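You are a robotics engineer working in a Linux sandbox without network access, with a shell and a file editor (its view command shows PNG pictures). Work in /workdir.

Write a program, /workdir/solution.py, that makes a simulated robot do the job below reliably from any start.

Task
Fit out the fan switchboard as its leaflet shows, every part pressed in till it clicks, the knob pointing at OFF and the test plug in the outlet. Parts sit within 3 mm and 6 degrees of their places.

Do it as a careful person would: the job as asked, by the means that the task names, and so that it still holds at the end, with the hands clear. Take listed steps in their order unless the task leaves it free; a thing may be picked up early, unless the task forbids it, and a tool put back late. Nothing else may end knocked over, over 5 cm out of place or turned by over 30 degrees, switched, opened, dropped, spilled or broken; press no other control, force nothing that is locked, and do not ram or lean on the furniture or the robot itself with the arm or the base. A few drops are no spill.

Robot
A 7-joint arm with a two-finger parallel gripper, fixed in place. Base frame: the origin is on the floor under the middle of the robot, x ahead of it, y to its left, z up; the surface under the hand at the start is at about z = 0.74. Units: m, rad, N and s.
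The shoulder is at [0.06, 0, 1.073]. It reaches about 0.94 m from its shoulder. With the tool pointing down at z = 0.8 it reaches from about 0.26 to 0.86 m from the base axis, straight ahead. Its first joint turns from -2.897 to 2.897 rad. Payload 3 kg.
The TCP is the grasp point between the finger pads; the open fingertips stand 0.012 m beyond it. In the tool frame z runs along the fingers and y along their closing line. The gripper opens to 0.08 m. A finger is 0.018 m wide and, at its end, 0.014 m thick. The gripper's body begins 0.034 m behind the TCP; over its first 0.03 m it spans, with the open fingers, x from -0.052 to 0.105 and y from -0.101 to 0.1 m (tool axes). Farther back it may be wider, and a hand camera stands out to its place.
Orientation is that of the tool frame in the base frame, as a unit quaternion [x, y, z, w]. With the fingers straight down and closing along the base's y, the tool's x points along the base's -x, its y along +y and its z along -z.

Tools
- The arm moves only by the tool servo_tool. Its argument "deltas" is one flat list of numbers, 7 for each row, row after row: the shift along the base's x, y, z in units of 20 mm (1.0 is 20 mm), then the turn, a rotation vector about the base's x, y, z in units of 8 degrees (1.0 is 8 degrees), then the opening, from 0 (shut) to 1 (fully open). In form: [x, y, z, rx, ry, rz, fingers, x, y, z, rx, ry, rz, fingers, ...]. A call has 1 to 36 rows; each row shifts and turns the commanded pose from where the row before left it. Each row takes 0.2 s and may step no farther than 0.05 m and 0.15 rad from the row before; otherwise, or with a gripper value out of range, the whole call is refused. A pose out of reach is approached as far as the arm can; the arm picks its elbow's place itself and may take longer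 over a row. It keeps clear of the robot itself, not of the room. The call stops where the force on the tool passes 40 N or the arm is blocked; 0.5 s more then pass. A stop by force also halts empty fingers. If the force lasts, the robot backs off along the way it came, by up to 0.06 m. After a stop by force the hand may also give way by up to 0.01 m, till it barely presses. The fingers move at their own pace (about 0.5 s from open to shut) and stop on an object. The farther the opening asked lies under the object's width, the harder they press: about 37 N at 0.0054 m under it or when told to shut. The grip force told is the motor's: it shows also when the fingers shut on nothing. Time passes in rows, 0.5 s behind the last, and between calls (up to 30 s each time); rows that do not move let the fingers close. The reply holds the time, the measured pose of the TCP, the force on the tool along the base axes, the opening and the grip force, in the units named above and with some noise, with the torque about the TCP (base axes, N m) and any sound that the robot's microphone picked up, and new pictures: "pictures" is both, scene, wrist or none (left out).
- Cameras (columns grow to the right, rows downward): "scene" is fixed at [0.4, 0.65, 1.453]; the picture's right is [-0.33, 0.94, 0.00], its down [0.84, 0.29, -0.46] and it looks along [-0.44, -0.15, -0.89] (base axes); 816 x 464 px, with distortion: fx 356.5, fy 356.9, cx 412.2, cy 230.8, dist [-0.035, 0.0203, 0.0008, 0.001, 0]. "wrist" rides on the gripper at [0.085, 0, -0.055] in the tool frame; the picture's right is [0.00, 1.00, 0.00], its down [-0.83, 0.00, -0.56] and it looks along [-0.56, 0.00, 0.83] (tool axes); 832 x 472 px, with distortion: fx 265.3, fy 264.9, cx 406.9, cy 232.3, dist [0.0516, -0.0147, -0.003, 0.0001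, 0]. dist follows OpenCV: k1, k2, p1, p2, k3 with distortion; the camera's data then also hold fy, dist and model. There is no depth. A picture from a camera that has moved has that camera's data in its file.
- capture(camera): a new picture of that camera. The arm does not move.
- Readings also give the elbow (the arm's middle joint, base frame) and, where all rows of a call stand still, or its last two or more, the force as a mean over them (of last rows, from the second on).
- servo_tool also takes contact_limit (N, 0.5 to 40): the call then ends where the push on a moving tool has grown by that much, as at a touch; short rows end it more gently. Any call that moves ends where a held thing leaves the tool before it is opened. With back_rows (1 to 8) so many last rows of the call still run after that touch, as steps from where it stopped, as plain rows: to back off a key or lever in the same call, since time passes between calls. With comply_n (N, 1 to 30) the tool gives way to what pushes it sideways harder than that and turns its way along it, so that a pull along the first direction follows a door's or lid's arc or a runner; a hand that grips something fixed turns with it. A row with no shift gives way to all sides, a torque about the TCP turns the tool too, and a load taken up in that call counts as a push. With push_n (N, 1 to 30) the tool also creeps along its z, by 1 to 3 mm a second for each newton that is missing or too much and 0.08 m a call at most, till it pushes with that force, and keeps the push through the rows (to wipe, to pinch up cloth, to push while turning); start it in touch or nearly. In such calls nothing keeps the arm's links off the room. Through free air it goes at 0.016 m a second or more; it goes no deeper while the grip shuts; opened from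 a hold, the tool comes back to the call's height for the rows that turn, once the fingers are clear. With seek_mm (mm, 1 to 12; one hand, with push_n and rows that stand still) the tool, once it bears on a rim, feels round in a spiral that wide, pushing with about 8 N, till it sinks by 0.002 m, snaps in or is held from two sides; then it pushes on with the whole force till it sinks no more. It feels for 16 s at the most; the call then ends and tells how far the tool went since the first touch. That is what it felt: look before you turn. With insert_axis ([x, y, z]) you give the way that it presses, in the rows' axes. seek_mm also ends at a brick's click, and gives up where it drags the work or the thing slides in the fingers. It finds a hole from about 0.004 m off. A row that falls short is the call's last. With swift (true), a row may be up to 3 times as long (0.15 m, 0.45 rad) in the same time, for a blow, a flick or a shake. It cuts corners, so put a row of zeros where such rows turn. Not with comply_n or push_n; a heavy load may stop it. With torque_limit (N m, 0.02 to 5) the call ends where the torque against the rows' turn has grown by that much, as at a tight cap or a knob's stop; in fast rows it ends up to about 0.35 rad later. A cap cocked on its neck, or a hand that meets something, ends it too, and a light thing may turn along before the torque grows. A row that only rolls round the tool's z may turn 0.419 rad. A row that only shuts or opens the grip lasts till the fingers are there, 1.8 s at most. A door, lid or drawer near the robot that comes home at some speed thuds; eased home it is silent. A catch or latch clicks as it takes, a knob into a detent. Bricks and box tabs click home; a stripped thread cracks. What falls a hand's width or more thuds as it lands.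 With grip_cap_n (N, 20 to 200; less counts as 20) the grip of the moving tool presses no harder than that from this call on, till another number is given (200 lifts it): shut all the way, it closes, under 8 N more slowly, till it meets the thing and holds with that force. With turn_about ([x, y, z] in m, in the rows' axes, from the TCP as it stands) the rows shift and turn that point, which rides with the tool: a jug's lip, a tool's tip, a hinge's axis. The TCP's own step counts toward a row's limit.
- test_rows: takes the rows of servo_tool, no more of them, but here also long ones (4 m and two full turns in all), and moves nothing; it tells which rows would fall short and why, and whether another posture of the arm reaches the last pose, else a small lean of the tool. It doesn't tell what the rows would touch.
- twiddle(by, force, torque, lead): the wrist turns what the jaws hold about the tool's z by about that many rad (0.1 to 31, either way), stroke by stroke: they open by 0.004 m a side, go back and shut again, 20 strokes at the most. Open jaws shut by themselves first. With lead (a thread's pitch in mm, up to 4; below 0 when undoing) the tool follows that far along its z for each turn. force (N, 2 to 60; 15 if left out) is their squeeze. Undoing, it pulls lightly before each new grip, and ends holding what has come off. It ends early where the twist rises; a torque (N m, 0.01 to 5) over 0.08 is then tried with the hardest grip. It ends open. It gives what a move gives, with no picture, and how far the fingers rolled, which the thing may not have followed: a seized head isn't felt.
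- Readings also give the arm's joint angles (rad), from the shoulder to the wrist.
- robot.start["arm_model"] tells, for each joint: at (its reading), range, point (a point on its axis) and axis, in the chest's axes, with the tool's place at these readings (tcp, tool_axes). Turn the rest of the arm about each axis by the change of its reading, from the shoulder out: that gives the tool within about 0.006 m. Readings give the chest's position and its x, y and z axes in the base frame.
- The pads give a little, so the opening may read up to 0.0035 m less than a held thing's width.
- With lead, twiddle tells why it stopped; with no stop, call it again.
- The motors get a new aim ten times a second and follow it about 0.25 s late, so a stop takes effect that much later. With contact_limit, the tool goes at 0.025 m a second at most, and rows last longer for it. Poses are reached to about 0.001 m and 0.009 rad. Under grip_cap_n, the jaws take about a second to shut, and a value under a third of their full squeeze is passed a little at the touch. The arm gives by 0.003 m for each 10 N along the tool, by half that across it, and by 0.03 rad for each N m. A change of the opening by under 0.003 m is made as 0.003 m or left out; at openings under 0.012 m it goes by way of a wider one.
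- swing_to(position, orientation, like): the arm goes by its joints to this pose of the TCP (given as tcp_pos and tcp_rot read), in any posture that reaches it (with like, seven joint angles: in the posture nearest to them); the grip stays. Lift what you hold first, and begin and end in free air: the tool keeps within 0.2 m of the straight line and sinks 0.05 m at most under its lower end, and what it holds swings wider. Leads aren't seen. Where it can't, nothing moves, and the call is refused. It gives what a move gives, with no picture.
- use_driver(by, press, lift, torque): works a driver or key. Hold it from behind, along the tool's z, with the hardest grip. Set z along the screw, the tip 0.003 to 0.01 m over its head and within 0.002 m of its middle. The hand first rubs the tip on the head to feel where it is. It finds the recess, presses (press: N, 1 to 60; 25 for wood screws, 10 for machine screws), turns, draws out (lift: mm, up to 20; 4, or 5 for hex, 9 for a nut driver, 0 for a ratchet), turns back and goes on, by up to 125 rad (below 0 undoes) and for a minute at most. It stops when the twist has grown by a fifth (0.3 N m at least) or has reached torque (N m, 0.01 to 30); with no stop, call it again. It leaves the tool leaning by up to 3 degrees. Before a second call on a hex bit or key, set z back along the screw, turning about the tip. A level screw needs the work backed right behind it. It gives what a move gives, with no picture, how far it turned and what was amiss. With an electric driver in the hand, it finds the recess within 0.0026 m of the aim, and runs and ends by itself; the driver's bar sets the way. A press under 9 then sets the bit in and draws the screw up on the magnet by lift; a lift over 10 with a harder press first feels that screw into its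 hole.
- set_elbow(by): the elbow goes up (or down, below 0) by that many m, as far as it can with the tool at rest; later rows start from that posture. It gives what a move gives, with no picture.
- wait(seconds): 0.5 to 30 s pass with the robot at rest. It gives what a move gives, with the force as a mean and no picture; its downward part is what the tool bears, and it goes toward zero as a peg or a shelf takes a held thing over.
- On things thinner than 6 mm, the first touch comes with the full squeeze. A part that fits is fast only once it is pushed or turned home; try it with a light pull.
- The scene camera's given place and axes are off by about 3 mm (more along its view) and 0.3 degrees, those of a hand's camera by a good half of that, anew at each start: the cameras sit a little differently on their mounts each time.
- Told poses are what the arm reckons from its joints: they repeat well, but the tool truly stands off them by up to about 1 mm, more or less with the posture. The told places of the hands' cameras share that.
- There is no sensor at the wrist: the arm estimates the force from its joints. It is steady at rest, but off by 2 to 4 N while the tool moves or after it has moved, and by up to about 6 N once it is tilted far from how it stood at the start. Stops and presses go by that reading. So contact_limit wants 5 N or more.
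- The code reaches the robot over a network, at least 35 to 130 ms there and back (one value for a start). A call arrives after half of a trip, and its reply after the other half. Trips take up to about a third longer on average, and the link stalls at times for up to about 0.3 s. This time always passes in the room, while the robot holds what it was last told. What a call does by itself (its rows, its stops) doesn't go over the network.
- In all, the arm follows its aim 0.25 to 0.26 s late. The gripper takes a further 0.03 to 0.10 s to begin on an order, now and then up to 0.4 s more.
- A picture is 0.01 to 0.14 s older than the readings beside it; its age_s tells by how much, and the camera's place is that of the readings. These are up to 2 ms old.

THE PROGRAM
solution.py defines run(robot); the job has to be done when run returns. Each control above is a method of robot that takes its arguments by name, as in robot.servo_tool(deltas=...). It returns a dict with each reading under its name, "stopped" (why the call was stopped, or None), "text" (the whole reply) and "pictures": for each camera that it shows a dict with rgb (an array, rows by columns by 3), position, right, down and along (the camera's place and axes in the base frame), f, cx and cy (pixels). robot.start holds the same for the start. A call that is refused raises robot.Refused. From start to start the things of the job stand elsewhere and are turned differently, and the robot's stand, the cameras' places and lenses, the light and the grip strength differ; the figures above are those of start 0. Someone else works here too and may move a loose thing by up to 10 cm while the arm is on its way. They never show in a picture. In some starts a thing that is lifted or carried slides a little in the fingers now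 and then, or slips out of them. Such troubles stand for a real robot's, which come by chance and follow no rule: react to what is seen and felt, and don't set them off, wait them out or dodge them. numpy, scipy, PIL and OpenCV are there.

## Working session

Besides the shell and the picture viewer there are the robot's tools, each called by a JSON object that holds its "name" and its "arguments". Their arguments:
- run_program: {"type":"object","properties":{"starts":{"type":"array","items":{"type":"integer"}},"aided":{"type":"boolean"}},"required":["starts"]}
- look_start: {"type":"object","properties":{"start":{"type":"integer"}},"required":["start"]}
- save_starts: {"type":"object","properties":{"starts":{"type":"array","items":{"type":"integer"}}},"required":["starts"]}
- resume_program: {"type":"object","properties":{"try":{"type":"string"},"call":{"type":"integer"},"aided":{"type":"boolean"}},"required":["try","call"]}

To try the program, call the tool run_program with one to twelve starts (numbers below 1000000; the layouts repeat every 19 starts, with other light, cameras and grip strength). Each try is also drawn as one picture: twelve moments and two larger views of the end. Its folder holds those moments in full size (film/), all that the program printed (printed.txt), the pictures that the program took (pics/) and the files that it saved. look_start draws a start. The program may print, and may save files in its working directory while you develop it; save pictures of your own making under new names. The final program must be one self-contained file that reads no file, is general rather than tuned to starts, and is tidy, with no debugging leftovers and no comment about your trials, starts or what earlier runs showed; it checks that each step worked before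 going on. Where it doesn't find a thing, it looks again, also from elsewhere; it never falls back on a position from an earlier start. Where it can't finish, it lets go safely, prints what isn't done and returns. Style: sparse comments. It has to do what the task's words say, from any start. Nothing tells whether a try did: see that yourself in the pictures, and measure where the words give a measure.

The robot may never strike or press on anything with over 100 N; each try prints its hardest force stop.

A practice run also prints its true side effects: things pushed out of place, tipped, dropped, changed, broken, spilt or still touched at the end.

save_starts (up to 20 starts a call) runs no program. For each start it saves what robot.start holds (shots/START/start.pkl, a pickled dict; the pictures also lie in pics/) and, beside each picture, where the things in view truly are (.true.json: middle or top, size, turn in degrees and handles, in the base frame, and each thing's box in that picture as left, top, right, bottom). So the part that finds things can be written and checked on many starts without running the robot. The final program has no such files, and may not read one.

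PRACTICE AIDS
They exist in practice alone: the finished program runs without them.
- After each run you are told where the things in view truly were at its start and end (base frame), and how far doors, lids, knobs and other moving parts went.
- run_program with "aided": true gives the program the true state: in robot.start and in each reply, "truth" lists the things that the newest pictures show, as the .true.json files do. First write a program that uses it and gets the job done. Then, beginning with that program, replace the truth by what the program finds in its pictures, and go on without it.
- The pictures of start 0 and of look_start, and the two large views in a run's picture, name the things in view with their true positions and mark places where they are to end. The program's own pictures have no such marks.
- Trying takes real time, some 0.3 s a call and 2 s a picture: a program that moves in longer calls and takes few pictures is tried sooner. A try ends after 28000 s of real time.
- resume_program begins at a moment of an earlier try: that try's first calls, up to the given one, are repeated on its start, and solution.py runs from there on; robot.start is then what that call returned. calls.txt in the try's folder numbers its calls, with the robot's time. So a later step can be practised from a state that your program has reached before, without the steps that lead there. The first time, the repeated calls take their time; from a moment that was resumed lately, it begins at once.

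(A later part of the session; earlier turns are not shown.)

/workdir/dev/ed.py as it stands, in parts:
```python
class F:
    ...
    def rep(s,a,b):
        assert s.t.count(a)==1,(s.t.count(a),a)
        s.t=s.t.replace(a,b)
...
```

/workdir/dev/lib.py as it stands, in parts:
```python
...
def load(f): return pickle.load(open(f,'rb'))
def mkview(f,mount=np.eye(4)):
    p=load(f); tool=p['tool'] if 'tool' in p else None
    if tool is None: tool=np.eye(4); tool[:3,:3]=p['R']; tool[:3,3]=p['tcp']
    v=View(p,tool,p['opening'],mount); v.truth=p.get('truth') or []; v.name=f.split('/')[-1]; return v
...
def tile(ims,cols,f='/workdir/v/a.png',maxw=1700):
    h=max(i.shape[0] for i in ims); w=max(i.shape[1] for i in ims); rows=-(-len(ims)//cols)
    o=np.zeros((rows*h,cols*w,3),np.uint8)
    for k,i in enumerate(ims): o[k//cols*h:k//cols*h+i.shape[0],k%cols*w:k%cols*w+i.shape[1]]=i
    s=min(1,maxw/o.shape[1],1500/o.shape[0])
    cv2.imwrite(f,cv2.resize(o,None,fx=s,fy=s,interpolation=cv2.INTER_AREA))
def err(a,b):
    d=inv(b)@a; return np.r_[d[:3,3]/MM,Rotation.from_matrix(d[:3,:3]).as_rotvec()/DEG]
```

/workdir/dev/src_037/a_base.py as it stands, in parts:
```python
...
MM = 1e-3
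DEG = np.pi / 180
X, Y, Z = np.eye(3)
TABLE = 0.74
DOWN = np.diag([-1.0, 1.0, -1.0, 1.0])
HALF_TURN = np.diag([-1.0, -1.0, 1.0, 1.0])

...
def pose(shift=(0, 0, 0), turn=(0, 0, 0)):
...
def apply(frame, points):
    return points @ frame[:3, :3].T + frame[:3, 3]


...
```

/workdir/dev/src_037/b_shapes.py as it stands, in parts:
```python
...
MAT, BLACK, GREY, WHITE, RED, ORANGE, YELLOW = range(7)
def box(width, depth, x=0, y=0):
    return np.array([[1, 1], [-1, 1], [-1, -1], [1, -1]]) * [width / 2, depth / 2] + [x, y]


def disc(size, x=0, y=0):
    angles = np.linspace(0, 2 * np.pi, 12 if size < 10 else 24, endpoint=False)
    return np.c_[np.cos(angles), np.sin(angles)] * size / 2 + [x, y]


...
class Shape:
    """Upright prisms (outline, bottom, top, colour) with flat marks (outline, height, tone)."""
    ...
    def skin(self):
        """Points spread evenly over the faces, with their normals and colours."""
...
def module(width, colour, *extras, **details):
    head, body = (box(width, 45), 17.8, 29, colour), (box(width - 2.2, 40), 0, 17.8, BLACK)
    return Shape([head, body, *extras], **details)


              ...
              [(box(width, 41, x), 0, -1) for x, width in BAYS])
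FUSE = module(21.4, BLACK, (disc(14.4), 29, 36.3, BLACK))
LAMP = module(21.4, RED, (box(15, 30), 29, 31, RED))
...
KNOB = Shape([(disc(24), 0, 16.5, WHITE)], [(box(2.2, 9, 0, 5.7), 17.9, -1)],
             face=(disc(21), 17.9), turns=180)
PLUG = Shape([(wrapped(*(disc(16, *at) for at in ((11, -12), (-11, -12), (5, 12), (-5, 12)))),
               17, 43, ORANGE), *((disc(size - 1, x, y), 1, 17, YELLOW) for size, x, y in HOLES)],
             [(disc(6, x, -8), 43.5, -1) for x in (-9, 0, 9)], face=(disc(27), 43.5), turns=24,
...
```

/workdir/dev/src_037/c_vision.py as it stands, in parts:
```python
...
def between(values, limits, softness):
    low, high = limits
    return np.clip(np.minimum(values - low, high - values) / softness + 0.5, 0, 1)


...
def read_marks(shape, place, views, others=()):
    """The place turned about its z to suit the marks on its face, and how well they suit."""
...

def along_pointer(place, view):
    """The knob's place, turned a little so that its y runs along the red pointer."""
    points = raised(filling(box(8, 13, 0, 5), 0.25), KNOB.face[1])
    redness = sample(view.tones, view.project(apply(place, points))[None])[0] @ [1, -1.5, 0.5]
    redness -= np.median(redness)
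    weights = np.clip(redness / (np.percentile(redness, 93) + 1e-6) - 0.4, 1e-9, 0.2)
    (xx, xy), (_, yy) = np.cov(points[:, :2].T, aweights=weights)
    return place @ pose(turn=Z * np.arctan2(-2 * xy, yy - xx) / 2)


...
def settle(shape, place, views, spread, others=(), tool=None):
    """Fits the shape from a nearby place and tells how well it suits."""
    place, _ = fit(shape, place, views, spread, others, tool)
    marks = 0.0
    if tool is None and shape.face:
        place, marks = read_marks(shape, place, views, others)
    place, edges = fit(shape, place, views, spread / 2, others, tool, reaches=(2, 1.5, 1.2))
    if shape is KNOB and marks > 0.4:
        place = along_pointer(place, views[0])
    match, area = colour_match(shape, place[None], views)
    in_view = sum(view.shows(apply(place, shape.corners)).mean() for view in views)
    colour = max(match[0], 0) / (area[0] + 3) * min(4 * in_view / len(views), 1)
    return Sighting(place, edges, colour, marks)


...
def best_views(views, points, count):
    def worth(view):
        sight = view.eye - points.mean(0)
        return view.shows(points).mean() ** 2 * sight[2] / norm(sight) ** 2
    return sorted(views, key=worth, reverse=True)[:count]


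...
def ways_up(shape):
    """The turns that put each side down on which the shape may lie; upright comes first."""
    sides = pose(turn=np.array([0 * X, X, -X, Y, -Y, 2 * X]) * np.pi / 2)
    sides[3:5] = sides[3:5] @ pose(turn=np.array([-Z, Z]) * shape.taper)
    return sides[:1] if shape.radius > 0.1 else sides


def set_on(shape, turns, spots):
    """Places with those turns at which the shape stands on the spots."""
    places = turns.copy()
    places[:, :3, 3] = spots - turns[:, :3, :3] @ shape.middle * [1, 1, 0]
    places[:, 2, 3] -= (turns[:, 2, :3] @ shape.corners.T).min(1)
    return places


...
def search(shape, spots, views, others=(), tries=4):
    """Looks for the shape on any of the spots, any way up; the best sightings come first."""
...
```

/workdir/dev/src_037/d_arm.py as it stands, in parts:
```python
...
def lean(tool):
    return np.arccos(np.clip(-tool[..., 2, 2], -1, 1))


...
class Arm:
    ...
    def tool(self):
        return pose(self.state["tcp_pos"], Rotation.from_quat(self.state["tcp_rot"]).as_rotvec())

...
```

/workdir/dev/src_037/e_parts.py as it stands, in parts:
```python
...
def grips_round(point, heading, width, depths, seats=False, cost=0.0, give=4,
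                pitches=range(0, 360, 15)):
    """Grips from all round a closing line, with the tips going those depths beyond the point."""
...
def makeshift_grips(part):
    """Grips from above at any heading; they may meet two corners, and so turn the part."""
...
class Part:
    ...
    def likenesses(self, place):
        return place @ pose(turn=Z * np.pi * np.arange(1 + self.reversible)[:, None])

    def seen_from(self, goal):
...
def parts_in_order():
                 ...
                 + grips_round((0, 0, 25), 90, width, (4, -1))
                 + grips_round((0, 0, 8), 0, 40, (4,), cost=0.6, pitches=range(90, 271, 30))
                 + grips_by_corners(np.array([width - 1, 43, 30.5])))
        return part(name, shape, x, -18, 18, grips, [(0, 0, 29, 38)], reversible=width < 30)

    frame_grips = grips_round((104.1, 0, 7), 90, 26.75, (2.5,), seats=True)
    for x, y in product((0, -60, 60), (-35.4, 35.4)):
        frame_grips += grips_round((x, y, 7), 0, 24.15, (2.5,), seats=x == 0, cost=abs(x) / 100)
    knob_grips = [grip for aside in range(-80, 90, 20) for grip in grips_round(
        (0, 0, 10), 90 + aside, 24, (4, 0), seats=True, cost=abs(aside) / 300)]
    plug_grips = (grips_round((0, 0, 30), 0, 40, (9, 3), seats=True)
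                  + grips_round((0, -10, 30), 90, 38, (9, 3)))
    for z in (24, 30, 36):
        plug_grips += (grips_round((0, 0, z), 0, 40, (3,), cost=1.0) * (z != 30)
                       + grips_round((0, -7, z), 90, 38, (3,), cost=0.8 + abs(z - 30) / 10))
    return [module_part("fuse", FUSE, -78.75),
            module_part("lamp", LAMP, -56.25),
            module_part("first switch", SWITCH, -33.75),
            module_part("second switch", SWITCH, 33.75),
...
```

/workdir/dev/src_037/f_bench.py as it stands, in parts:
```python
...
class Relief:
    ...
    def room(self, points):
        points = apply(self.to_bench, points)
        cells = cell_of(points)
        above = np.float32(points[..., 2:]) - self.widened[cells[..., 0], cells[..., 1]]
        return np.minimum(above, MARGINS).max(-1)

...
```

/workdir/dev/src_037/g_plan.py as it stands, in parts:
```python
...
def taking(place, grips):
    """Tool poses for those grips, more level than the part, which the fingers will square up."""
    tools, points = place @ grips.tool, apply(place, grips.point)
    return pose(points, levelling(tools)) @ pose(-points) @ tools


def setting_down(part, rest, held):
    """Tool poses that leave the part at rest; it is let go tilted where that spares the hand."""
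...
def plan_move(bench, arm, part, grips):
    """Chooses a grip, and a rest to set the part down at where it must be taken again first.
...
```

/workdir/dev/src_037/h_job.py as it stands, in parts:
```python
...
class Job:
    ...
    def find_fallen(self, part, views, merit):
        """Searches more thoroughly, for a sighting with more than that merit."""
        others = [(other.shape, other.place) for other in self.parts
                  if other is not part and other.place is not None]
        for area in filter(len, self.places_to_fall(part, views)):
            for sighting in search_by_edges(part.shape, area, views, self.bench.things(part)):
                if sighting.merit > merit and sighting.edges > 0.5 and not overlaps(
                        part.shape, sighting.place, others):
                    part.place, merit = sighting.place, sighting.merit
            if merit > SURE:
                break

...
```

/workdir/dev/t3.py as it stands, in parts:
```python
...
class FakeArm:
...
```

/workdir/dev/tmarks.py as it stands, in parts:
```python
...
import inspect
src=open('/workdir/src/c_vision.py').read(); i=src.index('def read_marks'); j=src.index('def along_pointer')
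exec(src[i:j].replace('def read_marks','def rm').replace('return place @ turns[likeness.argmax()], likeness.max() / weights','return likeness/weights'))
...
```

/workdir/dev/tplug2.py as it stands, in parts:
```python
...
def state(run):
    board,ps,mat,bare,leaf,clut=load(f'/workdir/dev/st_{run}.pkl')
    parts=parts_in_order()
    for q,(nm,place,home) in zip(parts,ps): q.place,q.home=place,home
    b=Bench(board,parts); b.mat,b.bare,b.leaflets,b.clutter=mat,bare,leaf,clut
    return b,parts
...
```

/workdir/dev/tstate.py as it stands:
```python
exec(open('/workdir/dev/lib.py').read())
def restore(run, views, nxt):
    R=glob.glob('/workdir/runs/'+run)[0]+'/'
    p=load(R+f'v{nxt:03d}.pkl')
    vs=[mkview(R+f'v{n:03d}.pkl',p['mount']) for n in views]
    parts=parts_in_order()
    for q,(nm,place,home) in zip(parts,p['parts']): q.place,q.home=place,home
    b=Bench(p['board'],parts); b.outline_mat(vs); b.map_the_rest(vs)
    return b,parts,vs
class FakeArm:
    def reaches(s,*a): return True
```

```bash
cd /workdir && cat dev/crop.py; cat dev/tplug2.py; W=0.03 OMP_NUM_THREADS=1 python3 dev/crop.py 038_start134:knob:59,60,61,62,63,64,65,66,67,80,95,97
```

```text
# usage: crop.py RUN namepart v1 v2 ... : crops round the true place of that thing
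exec(open('/workdir/dev/lib.py').read())
ims=[]
for spec in sys.argv[1:]:
    run,name,vs=spec.split(':'); R=glob.glob('/workdir/runs/'+run)[0]+'/'
    for n in map(int,vs.split(',')):
        p=load(R+f'v{n:03d}.pkl'); v=mkview(R+f'v{n:03d}.pkl',p['mount'])
        ts=[t for t in v.truth if name in t['name']]
        if not ts: print(n,'not in view'); continue
        for t in ts:
            c=np.array(t['centre']); print(run,n,t['name'],(apply(inv(p['board']),c)*1000).round(1),{k:t[k] for k in t if k not in('name','centre','box')})
            u=v.project(c).astype(int); r=int(265*float(__import__("os").environ.get("W",0.06))/norm(c-v.eye))
            im=cv2.getRectSubPix(v.rgb.astype(np.uint8),(2*r,2*r),tuple(map(float,u)))[::-1,::-1,::-1]
            ims.append(cv2.resize(im,(300,300),interpolation=cv2.INTER_CUBIC))
tile(ims,min(len(ims),5),maxw=1500)
exec(open('/workdir/dev/tstate.py').read())
def state(run):
    board,ps,mat,bare,leaf,clut=load(f'/workdir/dev/st_{run}.pkl')
    parts=parts_in_order()
    for q,(nm,place,home) in zip(parts,ps): q.place,q.home=place,home
    b=Bench(board,parts); b.mat,b.bare,b.leaflets,b.clutter=mat,bare,leaf,clut
    return b,parts
if __name__=='__main__':
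  for run in ('034_start122','034_start124','034_start126'):
    b,parts=state(run); part=parts[-1]
    reliefs=b.reliefs(but=part); grips=part.grips
    c=grip_costs(reliefs,taking(part.place,grips),grips)
    opts=resting_places(b,part,reliefs[1]); print(run,len(flat_turns(PLUG)),len(opts),'tilts',sorted(set(np.round(np.arccos(opts[:,2,2].clip(-1,1))/DEG))), set(map(tuple,(apply(inv(b.board),apply_each(opts,PLUG.middle[None])[:,0])[:,:2]*1000).round())))
    leaving=np.array([grip_costs(reliefs,setting_down(part,r,grips.tool),grips) for r in opts])
    retaking=np.array([grip_costs(reliefs,r@grips.tool,grips) for r in opts])
    seating=np.where(grips.seats,wrist_costs(b.seat(part)@grips.tool),np.inf)
    tilt=np.round(np.arccos(opts[:,2,2].clip(-1,1))/DEG)
    for i in np.where(np.isfinite(c))[0]:
        print('  grip',i,'leave ok at tilts',sorted(set(tilt[np.isfinite(leaving[:,i])])))
    still=seating
    for k in range(6):
        by=REGRASP_COST+leaving+(retaking+still).min(1,keepdims=True); still=np.minimum(seating,by.min(0))
        print('  iter',k,'finite grips',np.isfinite(still).sum(),'total',(c+still).min())
038_start134 59 speed knob [ -90.8 -103.8  -26.7] {'size': [0.024, 0.024, 0.018], 'yaw': 73.0, 'tilt': 90, 'foot_top_z': [0.736, 0.768]}
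038_start134 60 speed knob [-148.1 -103.1    1.3] {'size': [0.024, 0.024, 0.018], 'yaw': 134.0, 'tilt': 90, 'foot_top_z': [0.764, 0.796]}
038_start134 61 speed knob [-147.4 -102.4  -26.7] {'size': [0.024, 0.024, 0.018], 'yaw': 135.0, 'tilt': 90, 'foot_top_z': [0.736, 0.769]}
038_start134 62 speed knob [-147.4 -102.4  -26.7] {'size': [0.024, 0.024, 0.018], 'yaw': 135.0, 'tilt': 90, 'foot_top_z': [0.736, 0.769]}
038_start134 63 speed knob [-148.8 -102.4    0.3] {'size': [0.024, 0.024, 0.018], 'yaw': 135.0, 'tilt': 90, 'foot_top_z': [0.764, 0.794]}
038_start134 64 speed knob [-146.7 -105.9  -26.7] {'size': [0.024, 0.024, 0.018], 'yaw': 136.0, 'tilt': 90, 'foot_top_z': [0.737, 0.767]}
038_start134 65 speed knob [-146.7 -105.9  -26.7] {'size': [0.024, 0.024, 0.018], 'yaw': 136.0, 'tilt': 90, 'foot_top_z': [0.737, 0.767]}
038_start134 66 speed knob [-150.9 -101.7   -1.7] {'size': [0.024, 0.024, 0.018], 'yaw': 37.0, 'tilt': 93, 'foot_top_z': [0.762, 0.793]}
038_start134 67 speed knob [-146.  -101.   -26.7] {'size': [0.024, 0.024, 0.018], 'yaw': 45.0, 'tilt': 90, 'foot_top_z': [0.735, 0.769]}
038_start134 80 speed knob [-145.3 -100.4  -25.9] {'size': [0.024, 0.024, 0.018], 'yaw': 45.0, 'tilt': 90, 'foot_top_z': [0.735, 0.769]}
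038_start134 95 speed knob [-145.3 -100.4  -26.4] {'size': [0.024, 0.024, 0.018], 'yaw': 45.0, 'tilt': 90, 'foot_top_z': [0.735, 0.769]}
038_start134 97 speed knob [ -90.8 -101.    -0.5] {'size': [0.024, 0.024, 0.018], 'yaw': 165.0, 'tilt': 90, 'foot_top_z': [0.764, 0.792]}
```

View /workdir/v/a.png

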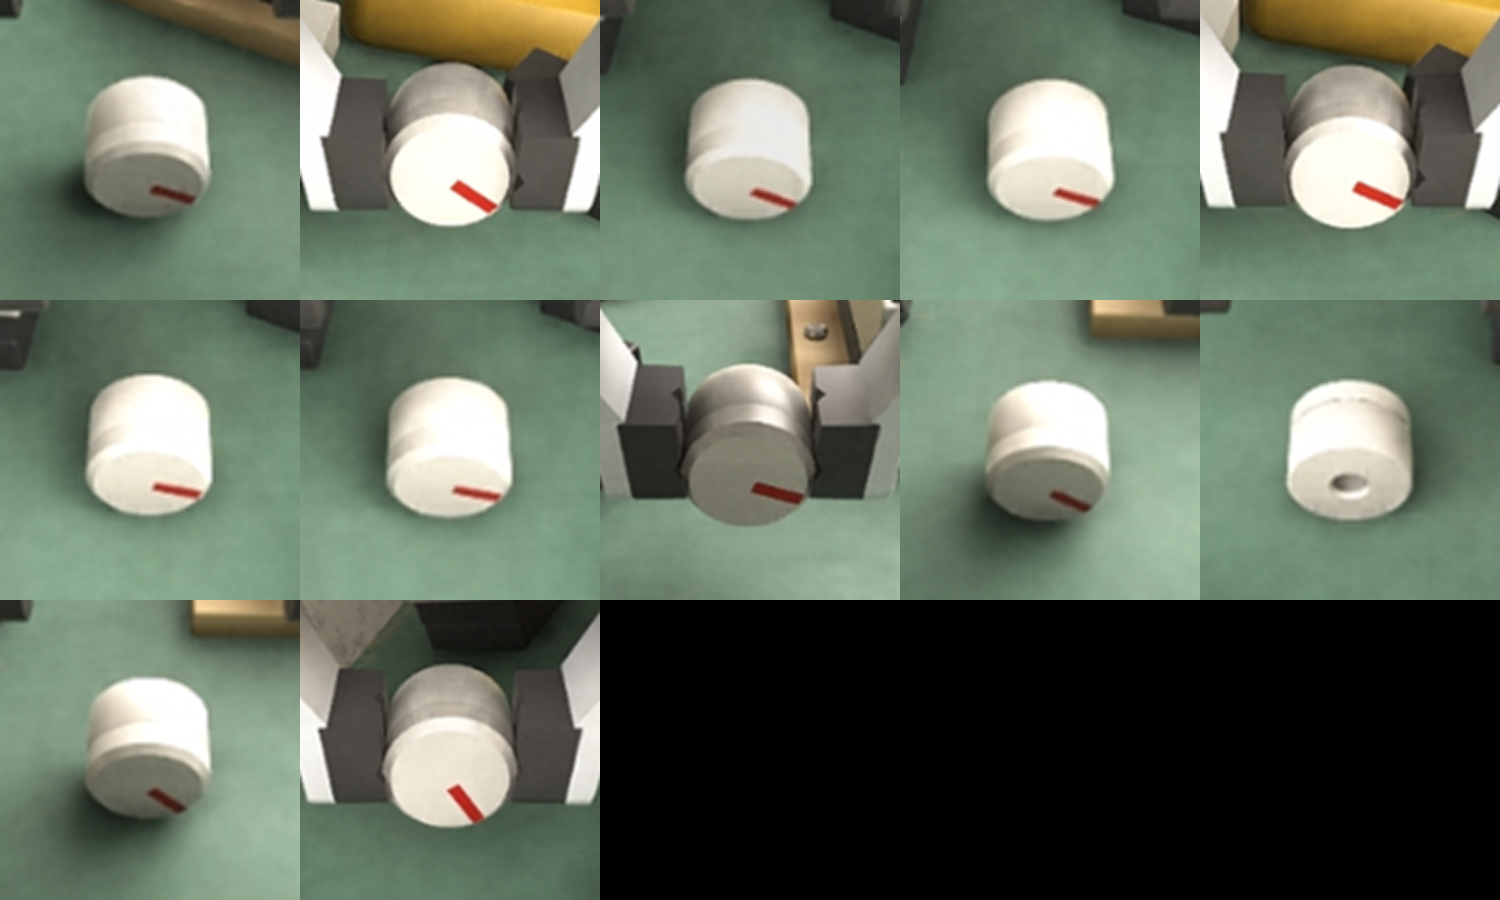

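```bash
cd /workdir && awk '$1>=248 && $1<=296' runs/038_start134/log.txt | cut -c1-260; echo; awk '$1>=150 && $1<=165' runs/038_start134/log.txt | cut -c1-300;  awk '$1>=905 && $1<=915' runs/038_start134/log.txt | cut -c1-300; cat dev/tstate.py; cat dev/tplug3.py; ls dev/*.pkl
```

```text
 248.4    #101 n2 {'pictures': 'wrist'} [-282.9  139.2   24.6 -131.6  120.7   16. ] miss [0.7 0.  1.8 0.  0.1 0. ] F [0.1, -0.7, 1.6] op 36.8 q [-0.   0.1  0.5  0.5] 
 248.4   view 29
 248.4   track [-284.4  148.9  -28.4   49.1   88.8  -88.6] moved [-0.5  1.2  0.5  9.2 -4.7 85.2] e0.91 c0.58 m0.68
 248.4  plan knob  grip [  5.5  -6.5 -18.5 -19.6 -42.  -47.3] gap 31 rest [-112.  -160.   -39.5    0.     0.    30. ] 31.0s
 285.6    #103 n32  [-282.7  131.2   25.3  -97.2 -107.8  -42.6] miss [-0.1  1.   0.5  0.2  0.2 -0.3] F [-0.3, -1.2, -0.4] op 30.8 q [-0.4 -1.5  0.2 -1.1] 
 286.5    #104 n2 {'pictures': 'wrist'} [-282.5  131.3   25.3  -97.3 -107.7  -42.6] miss [ 0.1  0.3  0.1 -0.1  0.   0.1] F [-0.3, -1.3, -0.4] op 30.8 q [-0.4 -1.5  0.2 -1.1] 
 286.5   view 30
 286.5   track [-284.6  148.3  -28.    50.    88.7  -89.3] moved [-0.2 -0.4  0.6  0.8  0.5 -0. ] e0.89 c0.79 m0.00
 289.6    #105 n4 {'contact_limit': 8} [-284.3  130.5   -7.   -98.6 -106.9  -43. ] miss [ 8.5  0.8 -8.5  0.   0.   0. ] F [-1.5, -2.2, 1.5] op 30.8 q [-0.4 -1.5  0.2 -1. ] ['stopped in row 4: the force on the tool changed by as much a']
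 289.6 TROUBLE the fingers met something on the way to the knob
 289.6 free_hand (call 105)
 290.6    #106 n2  [-284.1  129.7   38.1  -98.6 -107.   -42.9] miss [-0.7  0.2 -0.6 -0.  -0.1 -0.1] F [-0.9, -1.6, 1.3] op 30.8 q [-0.4 -1.4  0.2 -1.1] 
 290.6 advance knob (call 106)
 290.6 survey knob (call 106)

 151.6    #60 n4 {'contact_limit': 8} [ 155.4  179.6  -21.6 -108.4  142.9    0.5] miss [-0.9 -0.3 -0.   0.3  0.1 -0.2] F [-0.3, -1.4, 0.7] op 36.7 q [ 0.1 -0.1  0.5  0.3] 
 152.6    #61 n1  [ 155.5  179.6  -21.6 -108.4  142.9    0.5] miss [ 0.  -0.1 -0.   0.   0.   0. ] F [-0.3, -1.5, 0.7] op 23.0 q [ 0.1 -0.1  0.5  0.3] 
 153.9    #62 n4  [ 155.8  178.7   23.2 -108.2  143.     0.5] miss [ 0.7 -0.4  0.2  0.   0.   0.2] F [-0.3, -0.9, -0.4] op 23.0 q [ 0.1 -0.1  0.5  0.3] 
 160.1    #64 n36  [-109.1  177.8   37.6 -129.7  -86.8    2.7] miss [-49.2  73.9 -30.6  -4.8  -7.6  61.3] F [1.5, -0.9, 0.8] op 0.0 q [ 0.6 -1.   0.2 -1.7] ['stopped in row 28: the held thing left the tool; the command']
 160.1 TROUBLE the arm was stopped on its way
 160.1 free_hand (call 64)
 161.0    #65 n2  [-109.3  177.    83.  -129.8  -86.9    2.6] miss [-0.8 -0.2 -0.5 -0.1  0.1 -0. ] F [-0.9, -1.4, 0.4] op 0.0 q [ 0.7 -0.9  0.2 -1.8] 
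 161.0 advance knob (call 65)
 161.0 survey knob (call 65)
 907.2    #247 n4 {'contact_limit': 8} [-149.2 -102.8  -16.8 -118.9  119.7  -17. ] miss [ 0.5 -0.1  0.7 -0.4  0.2 -0.1] F [-0.9, -2.6, 2.3] op 37.1 q [ 0.1 -0.5  0.5  1.2] 
 908.2    #248 n1  [-149.1 -102.7  -16.7 -118.9  119.7  -17. ] miss [-0.1 -0.2 -0.1 -0.   0.   0. ] F [-1.5, -2.3, 1.7] op 22.9 q [ 0.1 -0.5  0.5  1.2] 
 909.6    #249 n4  [-148.6 -102.6   29.1 -118.9  119.7  -17. ] miss [-0.1 -0.7 -0.6 -0.   0.   0. ] F [-0.5, -3.2, -0.8] op 22.9 q [ 0.1 -0.4  0.6  1.1] 
 909.6 set_down knob (call 249)
 910.9    #250 n7  [-144.4 -101.5   28.   122.9 -122.8   -8.4] miss [ -0.3  10.1 -16.8  11.8   0.4   0.2] F [-1.3, -1.5, 1.2] op 0.0 q [0.4 0.1 0.1 0.5] ['stopped in row 4: the held thing left the tool; the commande']
 910.9 TROUBLE the arm was stopped on its way
 910.9 free_hand (call 250)
 911.8    #251 n2  [-144.4 -102.3   72.8  122.8 -122.9   -8.4] miss [ 0.8  0.   0.2 -0.  -0.   0.1] F [0.6, -3.0, -0.8] op 0.0 q [0.6 0.3 0.3 0.4] 
 911.8 advance knob (call 251)
 911.8 survey knob (call 251)
 914.5    #253 n10  [ -15.1   17.8  154.1  108.1 -116.9   24.3] miss [-0.9 -0.2 -0.7 -0.1 -0.  -0.4] F [0.5, -2.3, 0.3] op 79.6 q [0.3 0.1 1.2 0.3] 
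exec(open('/workdir/dev/lib.py').read())
def restore(run, views, nxt):
    R=glob.glob('/workdir/runs/'+run)[0]+'/'
    p=load(R+f'v{nxt:03d}.pkl')
    vs=[mkview(R+f'v{n:03d}.pkl',p['mount']) for n in views]
    parts=parts_in_order()
    for q,(nm,place,home) in zip(parts,p['parts']): q.place,q.home=place,home
    b=Bench(p['board'],parts); b.outline_mat(vs); b.map_the_rest(vs)
    return b,parts,vs
class FakeArm:
    def reaches(s,*a): return True
import sys
__name__='x'
exec(open('/workdir/dev/tplug2.py').read())
def variant(k):
    g=(grips_round((0, 0, 30), 0, 40, (9, 3), seats=True)+ grips_round((0, -10, 30), 90, 38, (9, 3)))
    if k>=1: g+=grips_round((0,12,30),90,31,(3,),cost=1.0)
    if k>=2:
        for z in (23,37): g+=grips_round((0,0,z),0,40,(3,),cost=1.0)
    if k>=3:
        for z in (23,37): g+=grips_round((0,-10,z),90,38,(3,),cost=1.0)
    if k>=4:
        for z in (23,37): g+=grips_round((0,12,z),90,31,(3,),cost=1.0)
    return np.array(g,GRIP).view(np.recarray)
rng=np.random.default_rng(0)
ups=list(ways_up(PLUG)); 
sl=np.arctan(6/24)
ups[3]=pose(turn=Y*np.pi/2)@pose(turn=-Z*sl); ups[4]=pose(turn=-Y*np.pi/2)@pose(turn=Z*sl)
print([round(np.ptp(apply(u,PLUG.corners)[:,2])*1000,1) for u in ups])
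for run in ('034_start122','034_start124','034_start126'):
    b,parts=state(run); part=parts[-1]
    reliefs=b.reliefs(but=part); opts=resting_places(b,part,reliefs[1])
    tests=[[] for u in ups]
    fl=b.floor[b.mat&(norm(b.floor[...,:2],axis=-1)<.82)]
    for u,t in zip(ups,tests):
        while len(t)<25:
            pl=set_on(PLUG,(pose(turn=Z*rng.uniform(0,7))@u)[None],fl[rng.integers(len(fl))])[0]
            q=apply(inv(b.frame),apply(pl,PLUG.middle))
            if abs(q[0])<.3 and q[1]>-.15 and reliefs[1].room(apply(pl,PLUG.skin[0])+Z*.004).min()>0.001: t.append(pl)
    for k in range(5):
        t0=time.time(); grips=variant(k)
        leaving=np.array([grip_costs(reliefs,setting_down(part,r,grips.tool),grips) for r in opts])
        retaking=np.array([grip_costs(reliefs,r@grips.tool,grips) for r in opts])
        seating=np.where(grips.seats,wrist_costs(b.seat(part)@grips.tool),np.inf)
        still=seating
        for _ in range(6):
            by=REGRASP_COST+leaving+(retaking+still).min(1,keepdims=True); still=np.minimum(seating,by.min(0))
        dt=time.time()-t0
        c=grip_costs(reliefs,taking(part.place,grips),grips)
        out=''
        for t in tests:
            cs=np.array([(grip_costs(reliefs,taking(pl,grips),grips)+still).min() for pl in t])
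            out+=f' | {np.median(cs):5.1f} inf {np.isinf(cs).sum():2d}'
        print(run[-3:],k,len(grips),f'{dt:.0f}s pick {c.min():.1f} total {(c+still).min():5.1f}',out,flush=True)
dev/calib.pkl
dev/label.pkl
dev/st_034_start122.pkl
dev/st_034_start124.pkl
dev/st_034_start126.pkl
dev/surveys.pkl
dev/tracks.pkl
```

```bash
cd /workdir && awk '$1>=415 && $1<=423' runs/038_start134/log.txt | cut -c1-260; python3 - <<'E'
exec(open('/workdir/dev/lib.py').read())
R='/workdir/runs/038_start134/'
ims=[load(R+f'v{n:03d}.pkl')['rgb'][::-1,::-1,::-1].copy() for n in (25,26,29,30)]
tile(ims,2)
p=load(R+'v030.pkl')
for nm,pl,h in p['parts']: print(nm, None if pl is None else err(pl,p['board']))
E
```

```text
 416.9    #145 n33  [-284.5  130.7   25.8  -97.  -108.4  -42.5] miss [-0.2 -1.3 -0.2  0.  -0.2  0. ] F [-1.0, -2.6, 2.2] op 36.9 q [-0.8 -0.1 -0.1 -2.1] 
 417.8    #146 n2 {'pictures': 'wrist'} [-284.3  130.6   25.8  -96.9 -108.3  -42.4] miss [-0.1  0.1 -0.1  0.1  0.1  0.1] F [-0.9, -2.6, 2.3] op 36.9 q [-0.8 -0.1 -0.1 -2.1] 
 417.8   view 43
 417.8   track [-284.6  148.8  -27.8   49.4   88.8  -88.2] moved [-0.1 -0.7  0.4  0.6  0.4 -0. ] e0.92 c0.80 m0.00
 421.0    #147 n4 {'contact_limit': 8} [-284.   131.    -4.3  -97.2 -107.8  -43. ] miss [ 10.2   1.1 -10.2   0.2   0.1  -0.1] F [-0.8, -3.1, -0.2] op 36.9 q [-0.8 -0.1 -0.1 -2. ] ['stopped in row 4: the force on the tool changed by as much a']
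 421.0 TROUBLE the fingers met something on the way to the knob
 421.0 free_hand (call 147)
 421.9    #148 n2  [-283.7  130.8   40.8  -97.2 -107.8  -42.9] miss [-0.2  0.3 -0.3  0.  -0.  -0. ] F [-0.2, -3.4, -1.1] op 36.9 q [-0.8 -0.1 -0.1 -2.1] 
 421.9 advance knob (call 148)
 421.9 survey knob (call 148)
knob [-284.35  148.85  -28.41   49.1    88.84  -88.64]
fuse [-199.14  -61.34  -39.51    0.84    0.54  -28.62]
lamp [ 80.85  93.48 -40.26   0.05   0.32 100.92]
first switch [183.17 -88.98 -39.51  -0.4    0.62  78.19]
second switch [ 119.69 -113.33  -39.35   -1.54   -1.03 -138.04]
regulator [ -17.98 -130.29  -39.28    0.2     0.78  132.36]
outlet [-202.19 -156.02  -39.08   -0.64    0.25   -4.42]
cover frame [-125.23  135.97  -39.99   -0.08   -0.14 -152.82]
test plug [184.73 124.02 -40.32   0.16   0.34 131.53]
```

View /workdir/v/a.png

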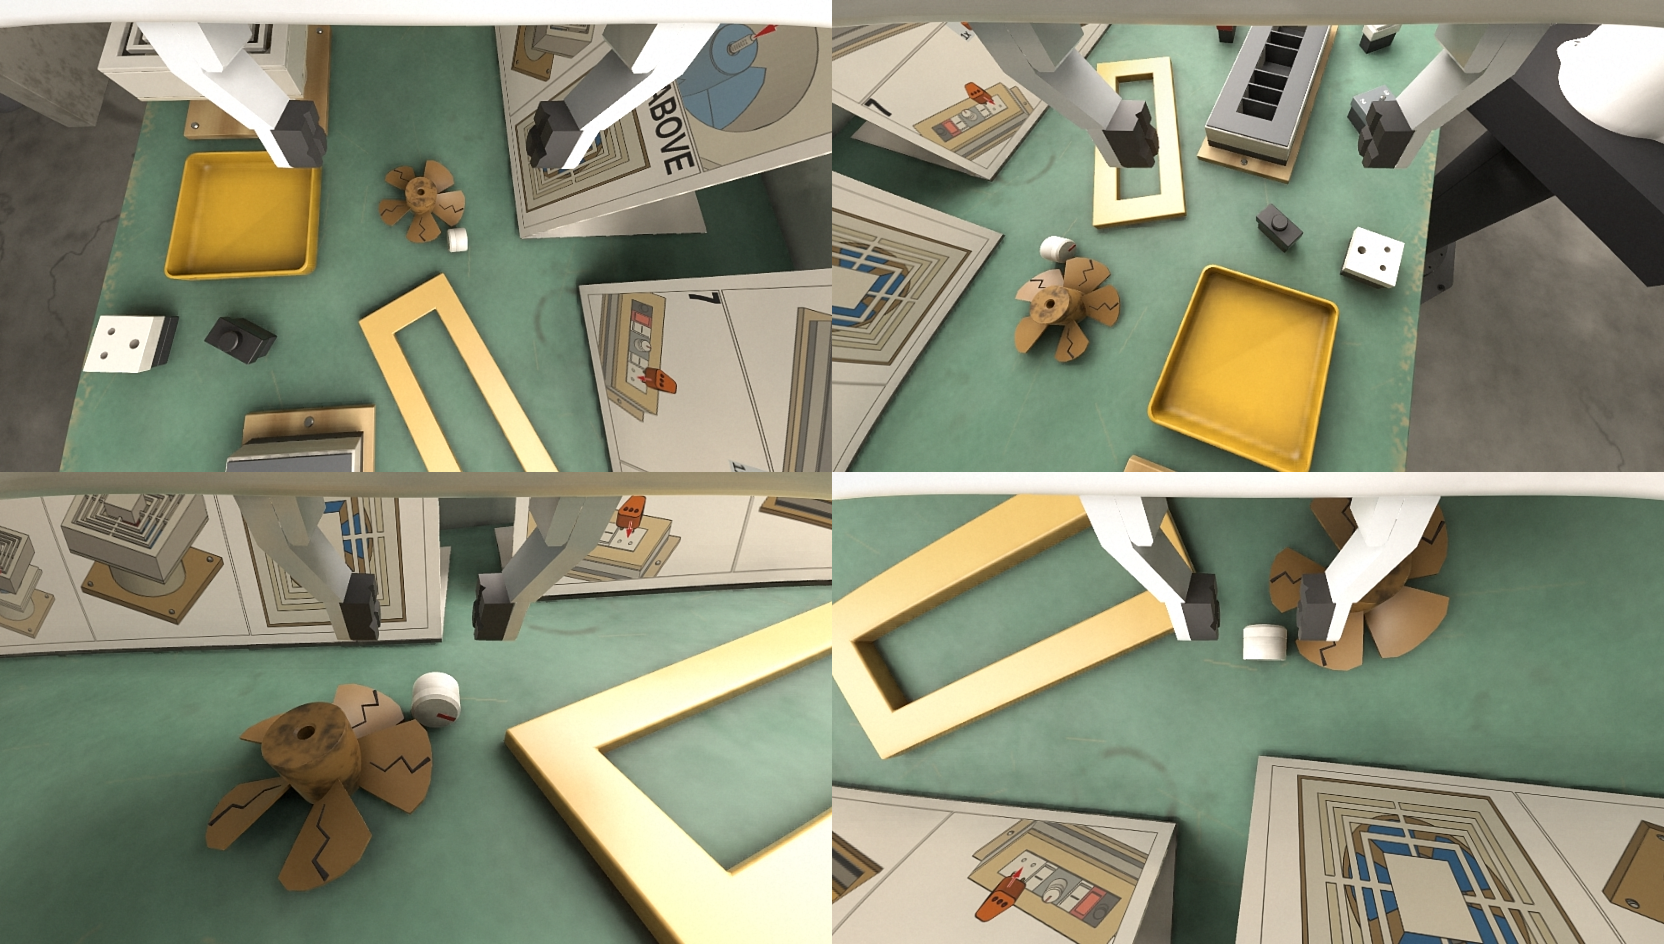

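```bash
cd /workdir && cat > dev/tknob.py <<'E'
# planner chains for a tumbled part with a perfect arm
import sys
__name__='x'
exec(open('/workdir/dev/tplug2.py').read())
NO=int(sys.argv[1]); N=int(sys.argv[2])
def states():
    for run in ('034_start122','034_start124','034_start126'):
        b,parts=state(run)
        if NO==8: yield run,b,parts
    for run,views,nxt in (('038_start134',range(2,9),9),('038_start133',range(2,9),9),('038_start132',range(2,9),9)):
        b,parts,vs=restore(run,views,nxt)
        p=load(f'/workdir/runs/{run}/v{nxt:03d}.pkl'); st={nm:pl for nm,pl,h in p['parts']}
        for i,q in enumerate(parts): q.place=st[q.name]; q.home=i<NO-1
        yield run,b,parts
for run,b,parts in states():
    rng=np.random.default_rng(1)
    part=parts[NO-1]; part.home=False; S=part.shape
    reliefs=b.reliefs(but=part); fl=b.floor[b.mat&(norm(b.floor[...,:2],axis=-1)<.8)]
    for u in ways_up(S)[[1,5] if S is KNOB else [1,3,5]]:
      for k in range(N):
        while True:
            pl=set_on(S,(pose(turn=Z*rng.uniform(0,7))@u@pose(turn=Z*rng.uniform(0,7)*(S is KNOB)))[None],fl[rng.integers(len(fl))])[0]
            q=apply(inv(b.frame),apply(pl,S.middle))
            if abs(q[0])<.28 and -.15<q[1]<.17 and reliefs[1].room(apply(pl,S.skin[0])+Z*.004).min()>0.001: break
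        part.place=pl; part.tried_grasps.clear(); out=f'{run[-3:]} {(q[:2]*1000).round()} tilt {np.arccos(pl[2,2].clip(-1,1))/DEG:.0f}'; t0=time.time()
        for step in range(6):
            r=plan_move(b,FakeArm(),part,part.grips) or plan_move(b,FakeArm(),part,makeshift_grips(part))
            if r is None: out+=' NONE'; break
            place,grip,rest=r; g=taking(place,grip)
            out+=f' | lean {lean(g)/DEG:.0f}'
            if rest is None: out+=' seat'; break
            out+=f'/{lean(setting_down(part,rest,grip.tool[None])[0])/DEG:.0f} -> {np.arccos(rest[2,2].clip(-1,1))/DEG:.0f} {(apply(inv(b.frame),apply(rest,S.middle))[:2]*1000).round()}'
            part.place=rest; part.tried_grasps.append(g)
        else: out+=' STUCK'
        print(out,f'{time.time()-t0:.0f}s',flush=True)
E
OMP_NUM_THREADS=1 timeout 550 python3 dev/tknob.py 8 1
```

```text
122 [-178.   54.] tilt 90 | lean 15/15 -> 90 [ -60. -104.] | lean 45/27 -> 0 [ -60. -104.] | lean 0 seat 77s
122 [ -84. -142.] tilt 180 | lean 0/0 -> 180 [ -60. -104.] | lean 15/15 -> 180 [ -60. -104.] | lean 15/15 -> 180 [   0. -104.] | lean 15/15 -> 180 [   0. -104.] | lean 15/15 -> 180 [   0. -104.] | lean 15/15 -> 180 [ -60. -104.] STUCK 238s
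124 [-220.   22.] tilt 90 | lean 4/0 -> 90 [  60. -104.] | lean 30/42 -> 0 [  -0. -104.] | lean 0 seat 76s
```

```bash
cd /workdir && python3 - <<'E'
exec(open('/workdir/dev/ed.py').read())
with F('b_shapes.py') as f:
    f.rep('''FUSE = module(''','''BOARD_WALLS = Shape([(outline, -32, 0, WHITE) for side in (-1, 1) for outline in
                     (box(234, 26, 0, side * 34), box(26, 42, side * 104))])
FUSE = module(''')
    f.rep('''             face=(disc(21), 17.9), turns=180)
''','''             face=(disc(21), 17.9), turns=180)
KNOB_FROM_BELOW = Shape(KNOB.solids, [(disc(7), 16.5, -1)], face=(disc(21), 16.5))
''')
with F('c_vision.py') as f:
    f.rep('''def along_pointer(''','''def read_knob(place, views, others):
    """The knob's place, turned over if its pointer and its hole show at the wrong ends."""
    ways = place, place @ pose(2 * KNOB.middle, X * np.pi)
    turned, pointer = zip(*(read_marks(KNOB, way, views, others) for way in ways))
    hole = [read_marks(KNOB_FROM_BELOW, way, views, others)[1] for way in ways[::-1]]
    marks = np.maximum(pointer, hole)
    best = int(marks[1] > max(marks[0], 0.35))
    return (turned if ways[best][2, 2] > UPRIGHT else ways)[best], marks[best]


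def along_pointer(''')
    f.rep('''    if tool is None and shape.face:
        place, marks = read_marks(shape, place, views, others)
''','''    if tool is None and shape is KNOB:
        place, marks = read_knob(place, views, others)
    elif tool is None and shape.face:
        place, marks = read_marks(shape, place, views, others)
''')
    f.rep('if shape is KNOB and marks > 0.4:','if shape is KNOB and marks > 0.4 and place[2, 2] > UPRIGHT:')
with F('a_base.py') as f:
    f.rep('TABLE = 0.74\n','TABLE = 0.74\nUPRIGHT = np.cos(30 * DEG)\n')
with F('e_parts.py') as f:
    f.rep('''        return place @ pose(turn=Z * np.pi * np.arange(1 + self.reversible)[:, None])
''','''        count = 36 if self.shape is KNOB and place[2, 2] < UPRIGHT else 1 + self.reversible
        return place @ pose(turn=Z * 2 * np.pi / count * np.arange(count)[:, None])
''')
    f.between('    knob_grips = [grip','    plug_grips','''    knob_grips = (grips_round((0, 0, 10), 90, 24, (4, 0), seats=True)
                  + grips_round((0, 0, 6), 90, 24, (2, -1), cost=0.4))
    for aside in (-80, -60, -40, -20, 20, 40, 60, 80):
        knob_grips += grips_round((0, 0, 10), 90 + aside, 24, (4, 0), seats=True,
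                                  cost=abs(aside) / 300, pitches=(-30, -15, 0, 15, 30))
''')
with F('h_job.py') as f:
    f.rep('''        others = [(other.shape, other.place) for other in self.parts
                  if other is not part and other.place is not None]
''','''        others = [(BOARD_WALLS, self.bench.board)] + [
            (other.shape, other.place) for other in self.parts
            if other is not part and other.place is not None]
''')
E
sed -n '/knob_grips = /,/plug_grips = /p' src/e_parts.py; cat dev/ed.py
cat > dev/tends.py <<'E'
# likeness of pointer and hole for the knob in tracked views and surveys
exec(open('/workdir/dev/lib.py').read())
import re
def both(place,vs):
    ways=place,place@pose(2*KNOB.middle,X*np.pi)
    return np.array([[read_marks(KNOB,w,vs)[1],read_marks(KNOB_FROM_BELOW,w,vs)[1]] for w in ways]).ravel()
for run in sys.argv[1:]:
    R=glob.glob('/workdir/runs/'+run)[0]+'/'; last=None; views=[]; cur=None; prev=None
    for l in open(R+'log.txt'):
        l=l[6:]
        m=re.match(r' advance (.*) \(',l)
        if m: cur=m[1]
        if re.match(' survey',l): views=[]
        m=re.match(r'\s+view (\d+)',l)
        if m: last=int(m[1]); views.append(last)
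        sv=l.startswith('    knob [')
        if (l.startswith('   track') and cur=='knob') or sv:
            try: p=load(R+f'v{last+sv:03d}.pkl')
            except: continue
            if p['held']: continue
            v=np.array([float(x) for x in re.search(r'\[(.*?)\]',l)[1].split()]); P=p['board']@pose(v[:3]*MM,v[3:]*DEG)
            vs=[mkview(R+f'v{n:03d}.pkl',p['mount']) for n in (views if sv else [last])]
            t=[t for w in vs for t in w.truth if 'knob' in t['name']]
            if t and norm(apply(P,KNOB.middle)-t[0]['centre'])>.008: continue
            vs=best_views(vs,apply(P,KNOB.corners),4)
            print(run[-3:],last,'SURVEY' if sv else 'track ',f'tilt {np.arccos(P[2,2].clip(-1,1))/DEG:3.0f} true',t and t[0].get('tilt',0),'top: pointer, hole | bottom: pointer, hole',both(P,vs),flush=True)
E
OMP_NUM_THREADS=1 python3 dev/tends.py 038_start132 038_start133 038_start134 | sed 's/top: pointer, hole | bottom: pointer, hole//' | awk '{k=$1" "$3" "$5" "$7; if (c[k]++<3) print}'
```

```text
    knob_grips = (grips_round((0, 0, 10), 90, 24, (4, 0), seats=True)
                  + grips_round((0, 0, 6), 90, 24, (2, -1), cost=0.4))
    for aside in (-80, -60, -40, -20, 20, 40, 60, 80):
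        knob_grips += grips_round((0, 0, 10), 90 + aside, 24, (4, 0), seats=True,
                                  cost=abs(aside) / 300, pitches=(-30, -15, 0, 15, 30))
    plug_grips = (grips_round((0, 0, 30), 0, 40, (9, 3), seats=True)
class F:
    def __init__(s,n): s.n='/workdir/src/'+n; s.t=open(s.n).read()
    def __enter__(s): return s
    def __exit__(s,e,*a):
        if e is None: open(s.n,'w').write(s.t)
    def rep(s,a,b):
        assert s.t.count(a)==1,(s.t.count(a),a)
        s.t=s.t.replace(a,b)
    def between(s,a,b,new):
        i=s.t.index(a); j=s.t.index(b,i); s.t=s.t[:i]+new+s.t[j:]
132 8 SURVEY tilt   3 true 0  [0.64 0.15 0.   0.  ]
132 9 track  tilt   0 true 0  [0.82 0.25 0.   0.  ]
132 37 SURVEY tilt 179 true 180  [0.   0.   0.13 0.85]
132 38 track  tilt 179 true 180  [0.   0.   0.29 0.84]
132 40 track  tilt 180 true 180  [0.   0.   0.29 0.88]
132 42 track  tilt 179 true 180  [0.   0.   0.32 0.81]
132 44 track  tilt 180 true 180  [0.   0.   0.3  0.88]
132 46 track  tilt 180 true 180  [0.   0.   0.32 0.81]
132 58 SURVEY tilt   1 true 180  [0.15 0.85 0.   0.  ]
132 59 track  tilt   1 true 180  [0.29 0.87 0.   0.  ]
132 60 track  tilt   1 true 180  [0.32 0.81 0.   0.  ]
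132 61 track  tilt   0 true 180  [0.3  0.86 0.   0.  ]
132 62 track  tilt   0 true 180  [0.3  0.82 0.   0.  ]
132 72 SURVEY tilt   1 true 180  [0.15 0.85 0.   0.  ]
132 73 track  tilt   1 true 180  [0.32 0.86 0.   0.  ]
132 81 SURVEY tilt   2 true 0  [0.83 0.11 0.   0.  ]
132 82 track  tilt   2 true 0  [0.81 0.03 0.   0.  ]
132 99 SURVEY tilt  91 true 90  [ 0.    0.    0.19 -0.15]
132 100 track  tilt  91 true 90  [0.34 0.67 0.   0.  ]
132 120 SURVEY tilt  89 true 90  [ 0.21 -0.18  0.23  0.61]
132 131 SURVEY tilt  90 true 90  [ 0.    0.    0.23 -0.06]
132 132 track  tilt  90 true 90  [ 0.    0.    0.14 -0.2 ]
132 153 SURVEY tilt  90 true 90  [ 0.    0.    0.17 -0.06]
132 154 track  tilt  91 true 90  [ 0.    0.    0.18 -0.15]
133 8 SURVEY tilt   2 true 0  [0.77 0.08 0.   0.  ]
133 9 track  tilt   2 true 0  [ 0.8  -0.01  0.    0.  ]
133 16 SURVEY tilt 177 true 180  [0.   0.   0.14 0.81]
133 17 track  tilt 180 true 180  [0.   0.   0.28 0.82]
133 19 track  tilt 179 true 180  [0.   0.   0.29 0.86]
133 21 track  tilt 180 true 180  [0.   0.   0.28 0.87]
133 23 track  tilt 180 true 180  [0.   0.   0.3  0.86]
133 31 track  tilt 179 true 180  [0.   0.   0.31 0.85]
133 33 track  tilt 179 true 180  [0.   0.   0.31 0.85]
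133 45 SURVEY tilt   1 true 180  [0.13 0.84 0.   0.  ]
133 46 track  tilt   1 true 180  [0.31 0.85 0.   0.  ]
133 47 track  tilt   1 true 180  [0.3  0.85 0.   0.  ]
133 48 track  tilt   1 true 180  [0.31 0.85 0.   0.  ]
133 49 track  tilt   0 true 180  [0.29 0.85 0.   0.  ]
133 60 SURVEY tilt   1 true 180  [0.13 0.85 0.   0.  ]
133 80 SURVEY tilt  93 true 90  [0.   0.   0.39 0.27]
133 81 track  tilt  93 true 90  [0.   0.   0.55 0.19]
133 83 track  tilt  92 true 90  [0.   0.   0.58 0.35]
133 84 track  tilt  92 true 90  [0.   0.   0.57 0.32]
133 86 track  tilt  94 true 90  [0. 0. 0. 0.]
133 87 track  tilt  96 true 90  [0. 0. 0. 0.]
133 90 track  tilt   0 true 180  [0.32 0.84 0.   0.  ]
133 91 track  tilt   0 true 180  [0.29 0.87 0.   0.  ]
133 103 SURVEY tilt   1 true 180  [0.15 0.85 0.   0.  ]
134 8 SURVEY tilt   1 true 0  [0.83 0.15 0.   0.  ]
134 9 track  tilt   2 true 0  [ 0.68 -0.04  0.    0.  ]
134 16 SURVEY tilt   2 true 0  [0.84 0.12 0.   0.  ]
134 17 track  tilt   1 true 0  [0.8  0.13 0.   0.  ]
134 28 SURVEY tilt  98 true 90  [0.56 0.03 0.   0.  ]
134 29 track  tilt  88 true 90  [0.62 0.03 0.   0.  ]
134 30 track  tilt  88 true 90  [0. 0. 0. 0.]
134 41 SURVEY tilt  88 true 90  [0.58 0.09 0.   0.  ]
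134 42 track  tilt  88 true 90  [0.58 0.05 0.   0.  ]
134 54 SURVEY tilt  90 true 90  [0.66 0.09 0.   0.  ]
134 55 track  tilt  87 true 90  [0.3  0.08 0.   0.  ]
134 56 track  tilt  87 true 90  [0.62 0.02 0.   0.  ]
134 58 track  tilt  90 true 90  [0.81 0.05 0.   0.  ]
134 59 track  tilt  90 true 90  [0.81 0.07 0.   0.  ]
134 61 track  tilt  90 true 90  [0.8  0.03 0.   0.  ]
134 64 track  tilt  87 true 90  [0.8  0.02 0.   0.  ]
134 79 SURVEY tilt  91 true 90  [0.   0.   0.48 0.07]
134 80 track  tilt  91 true 90  [0.34 0.43 0.   0.  ]
134 81 track  tilt  91 true 90  [0.33 0.53 0.   0.  ]
134 82 track  tilt  91 true 90  [0.33 0.6  0.   0.  ]
134 94 SURVEY tilt  89 true 90  [0.52 0.11 0.   0.  ]
```

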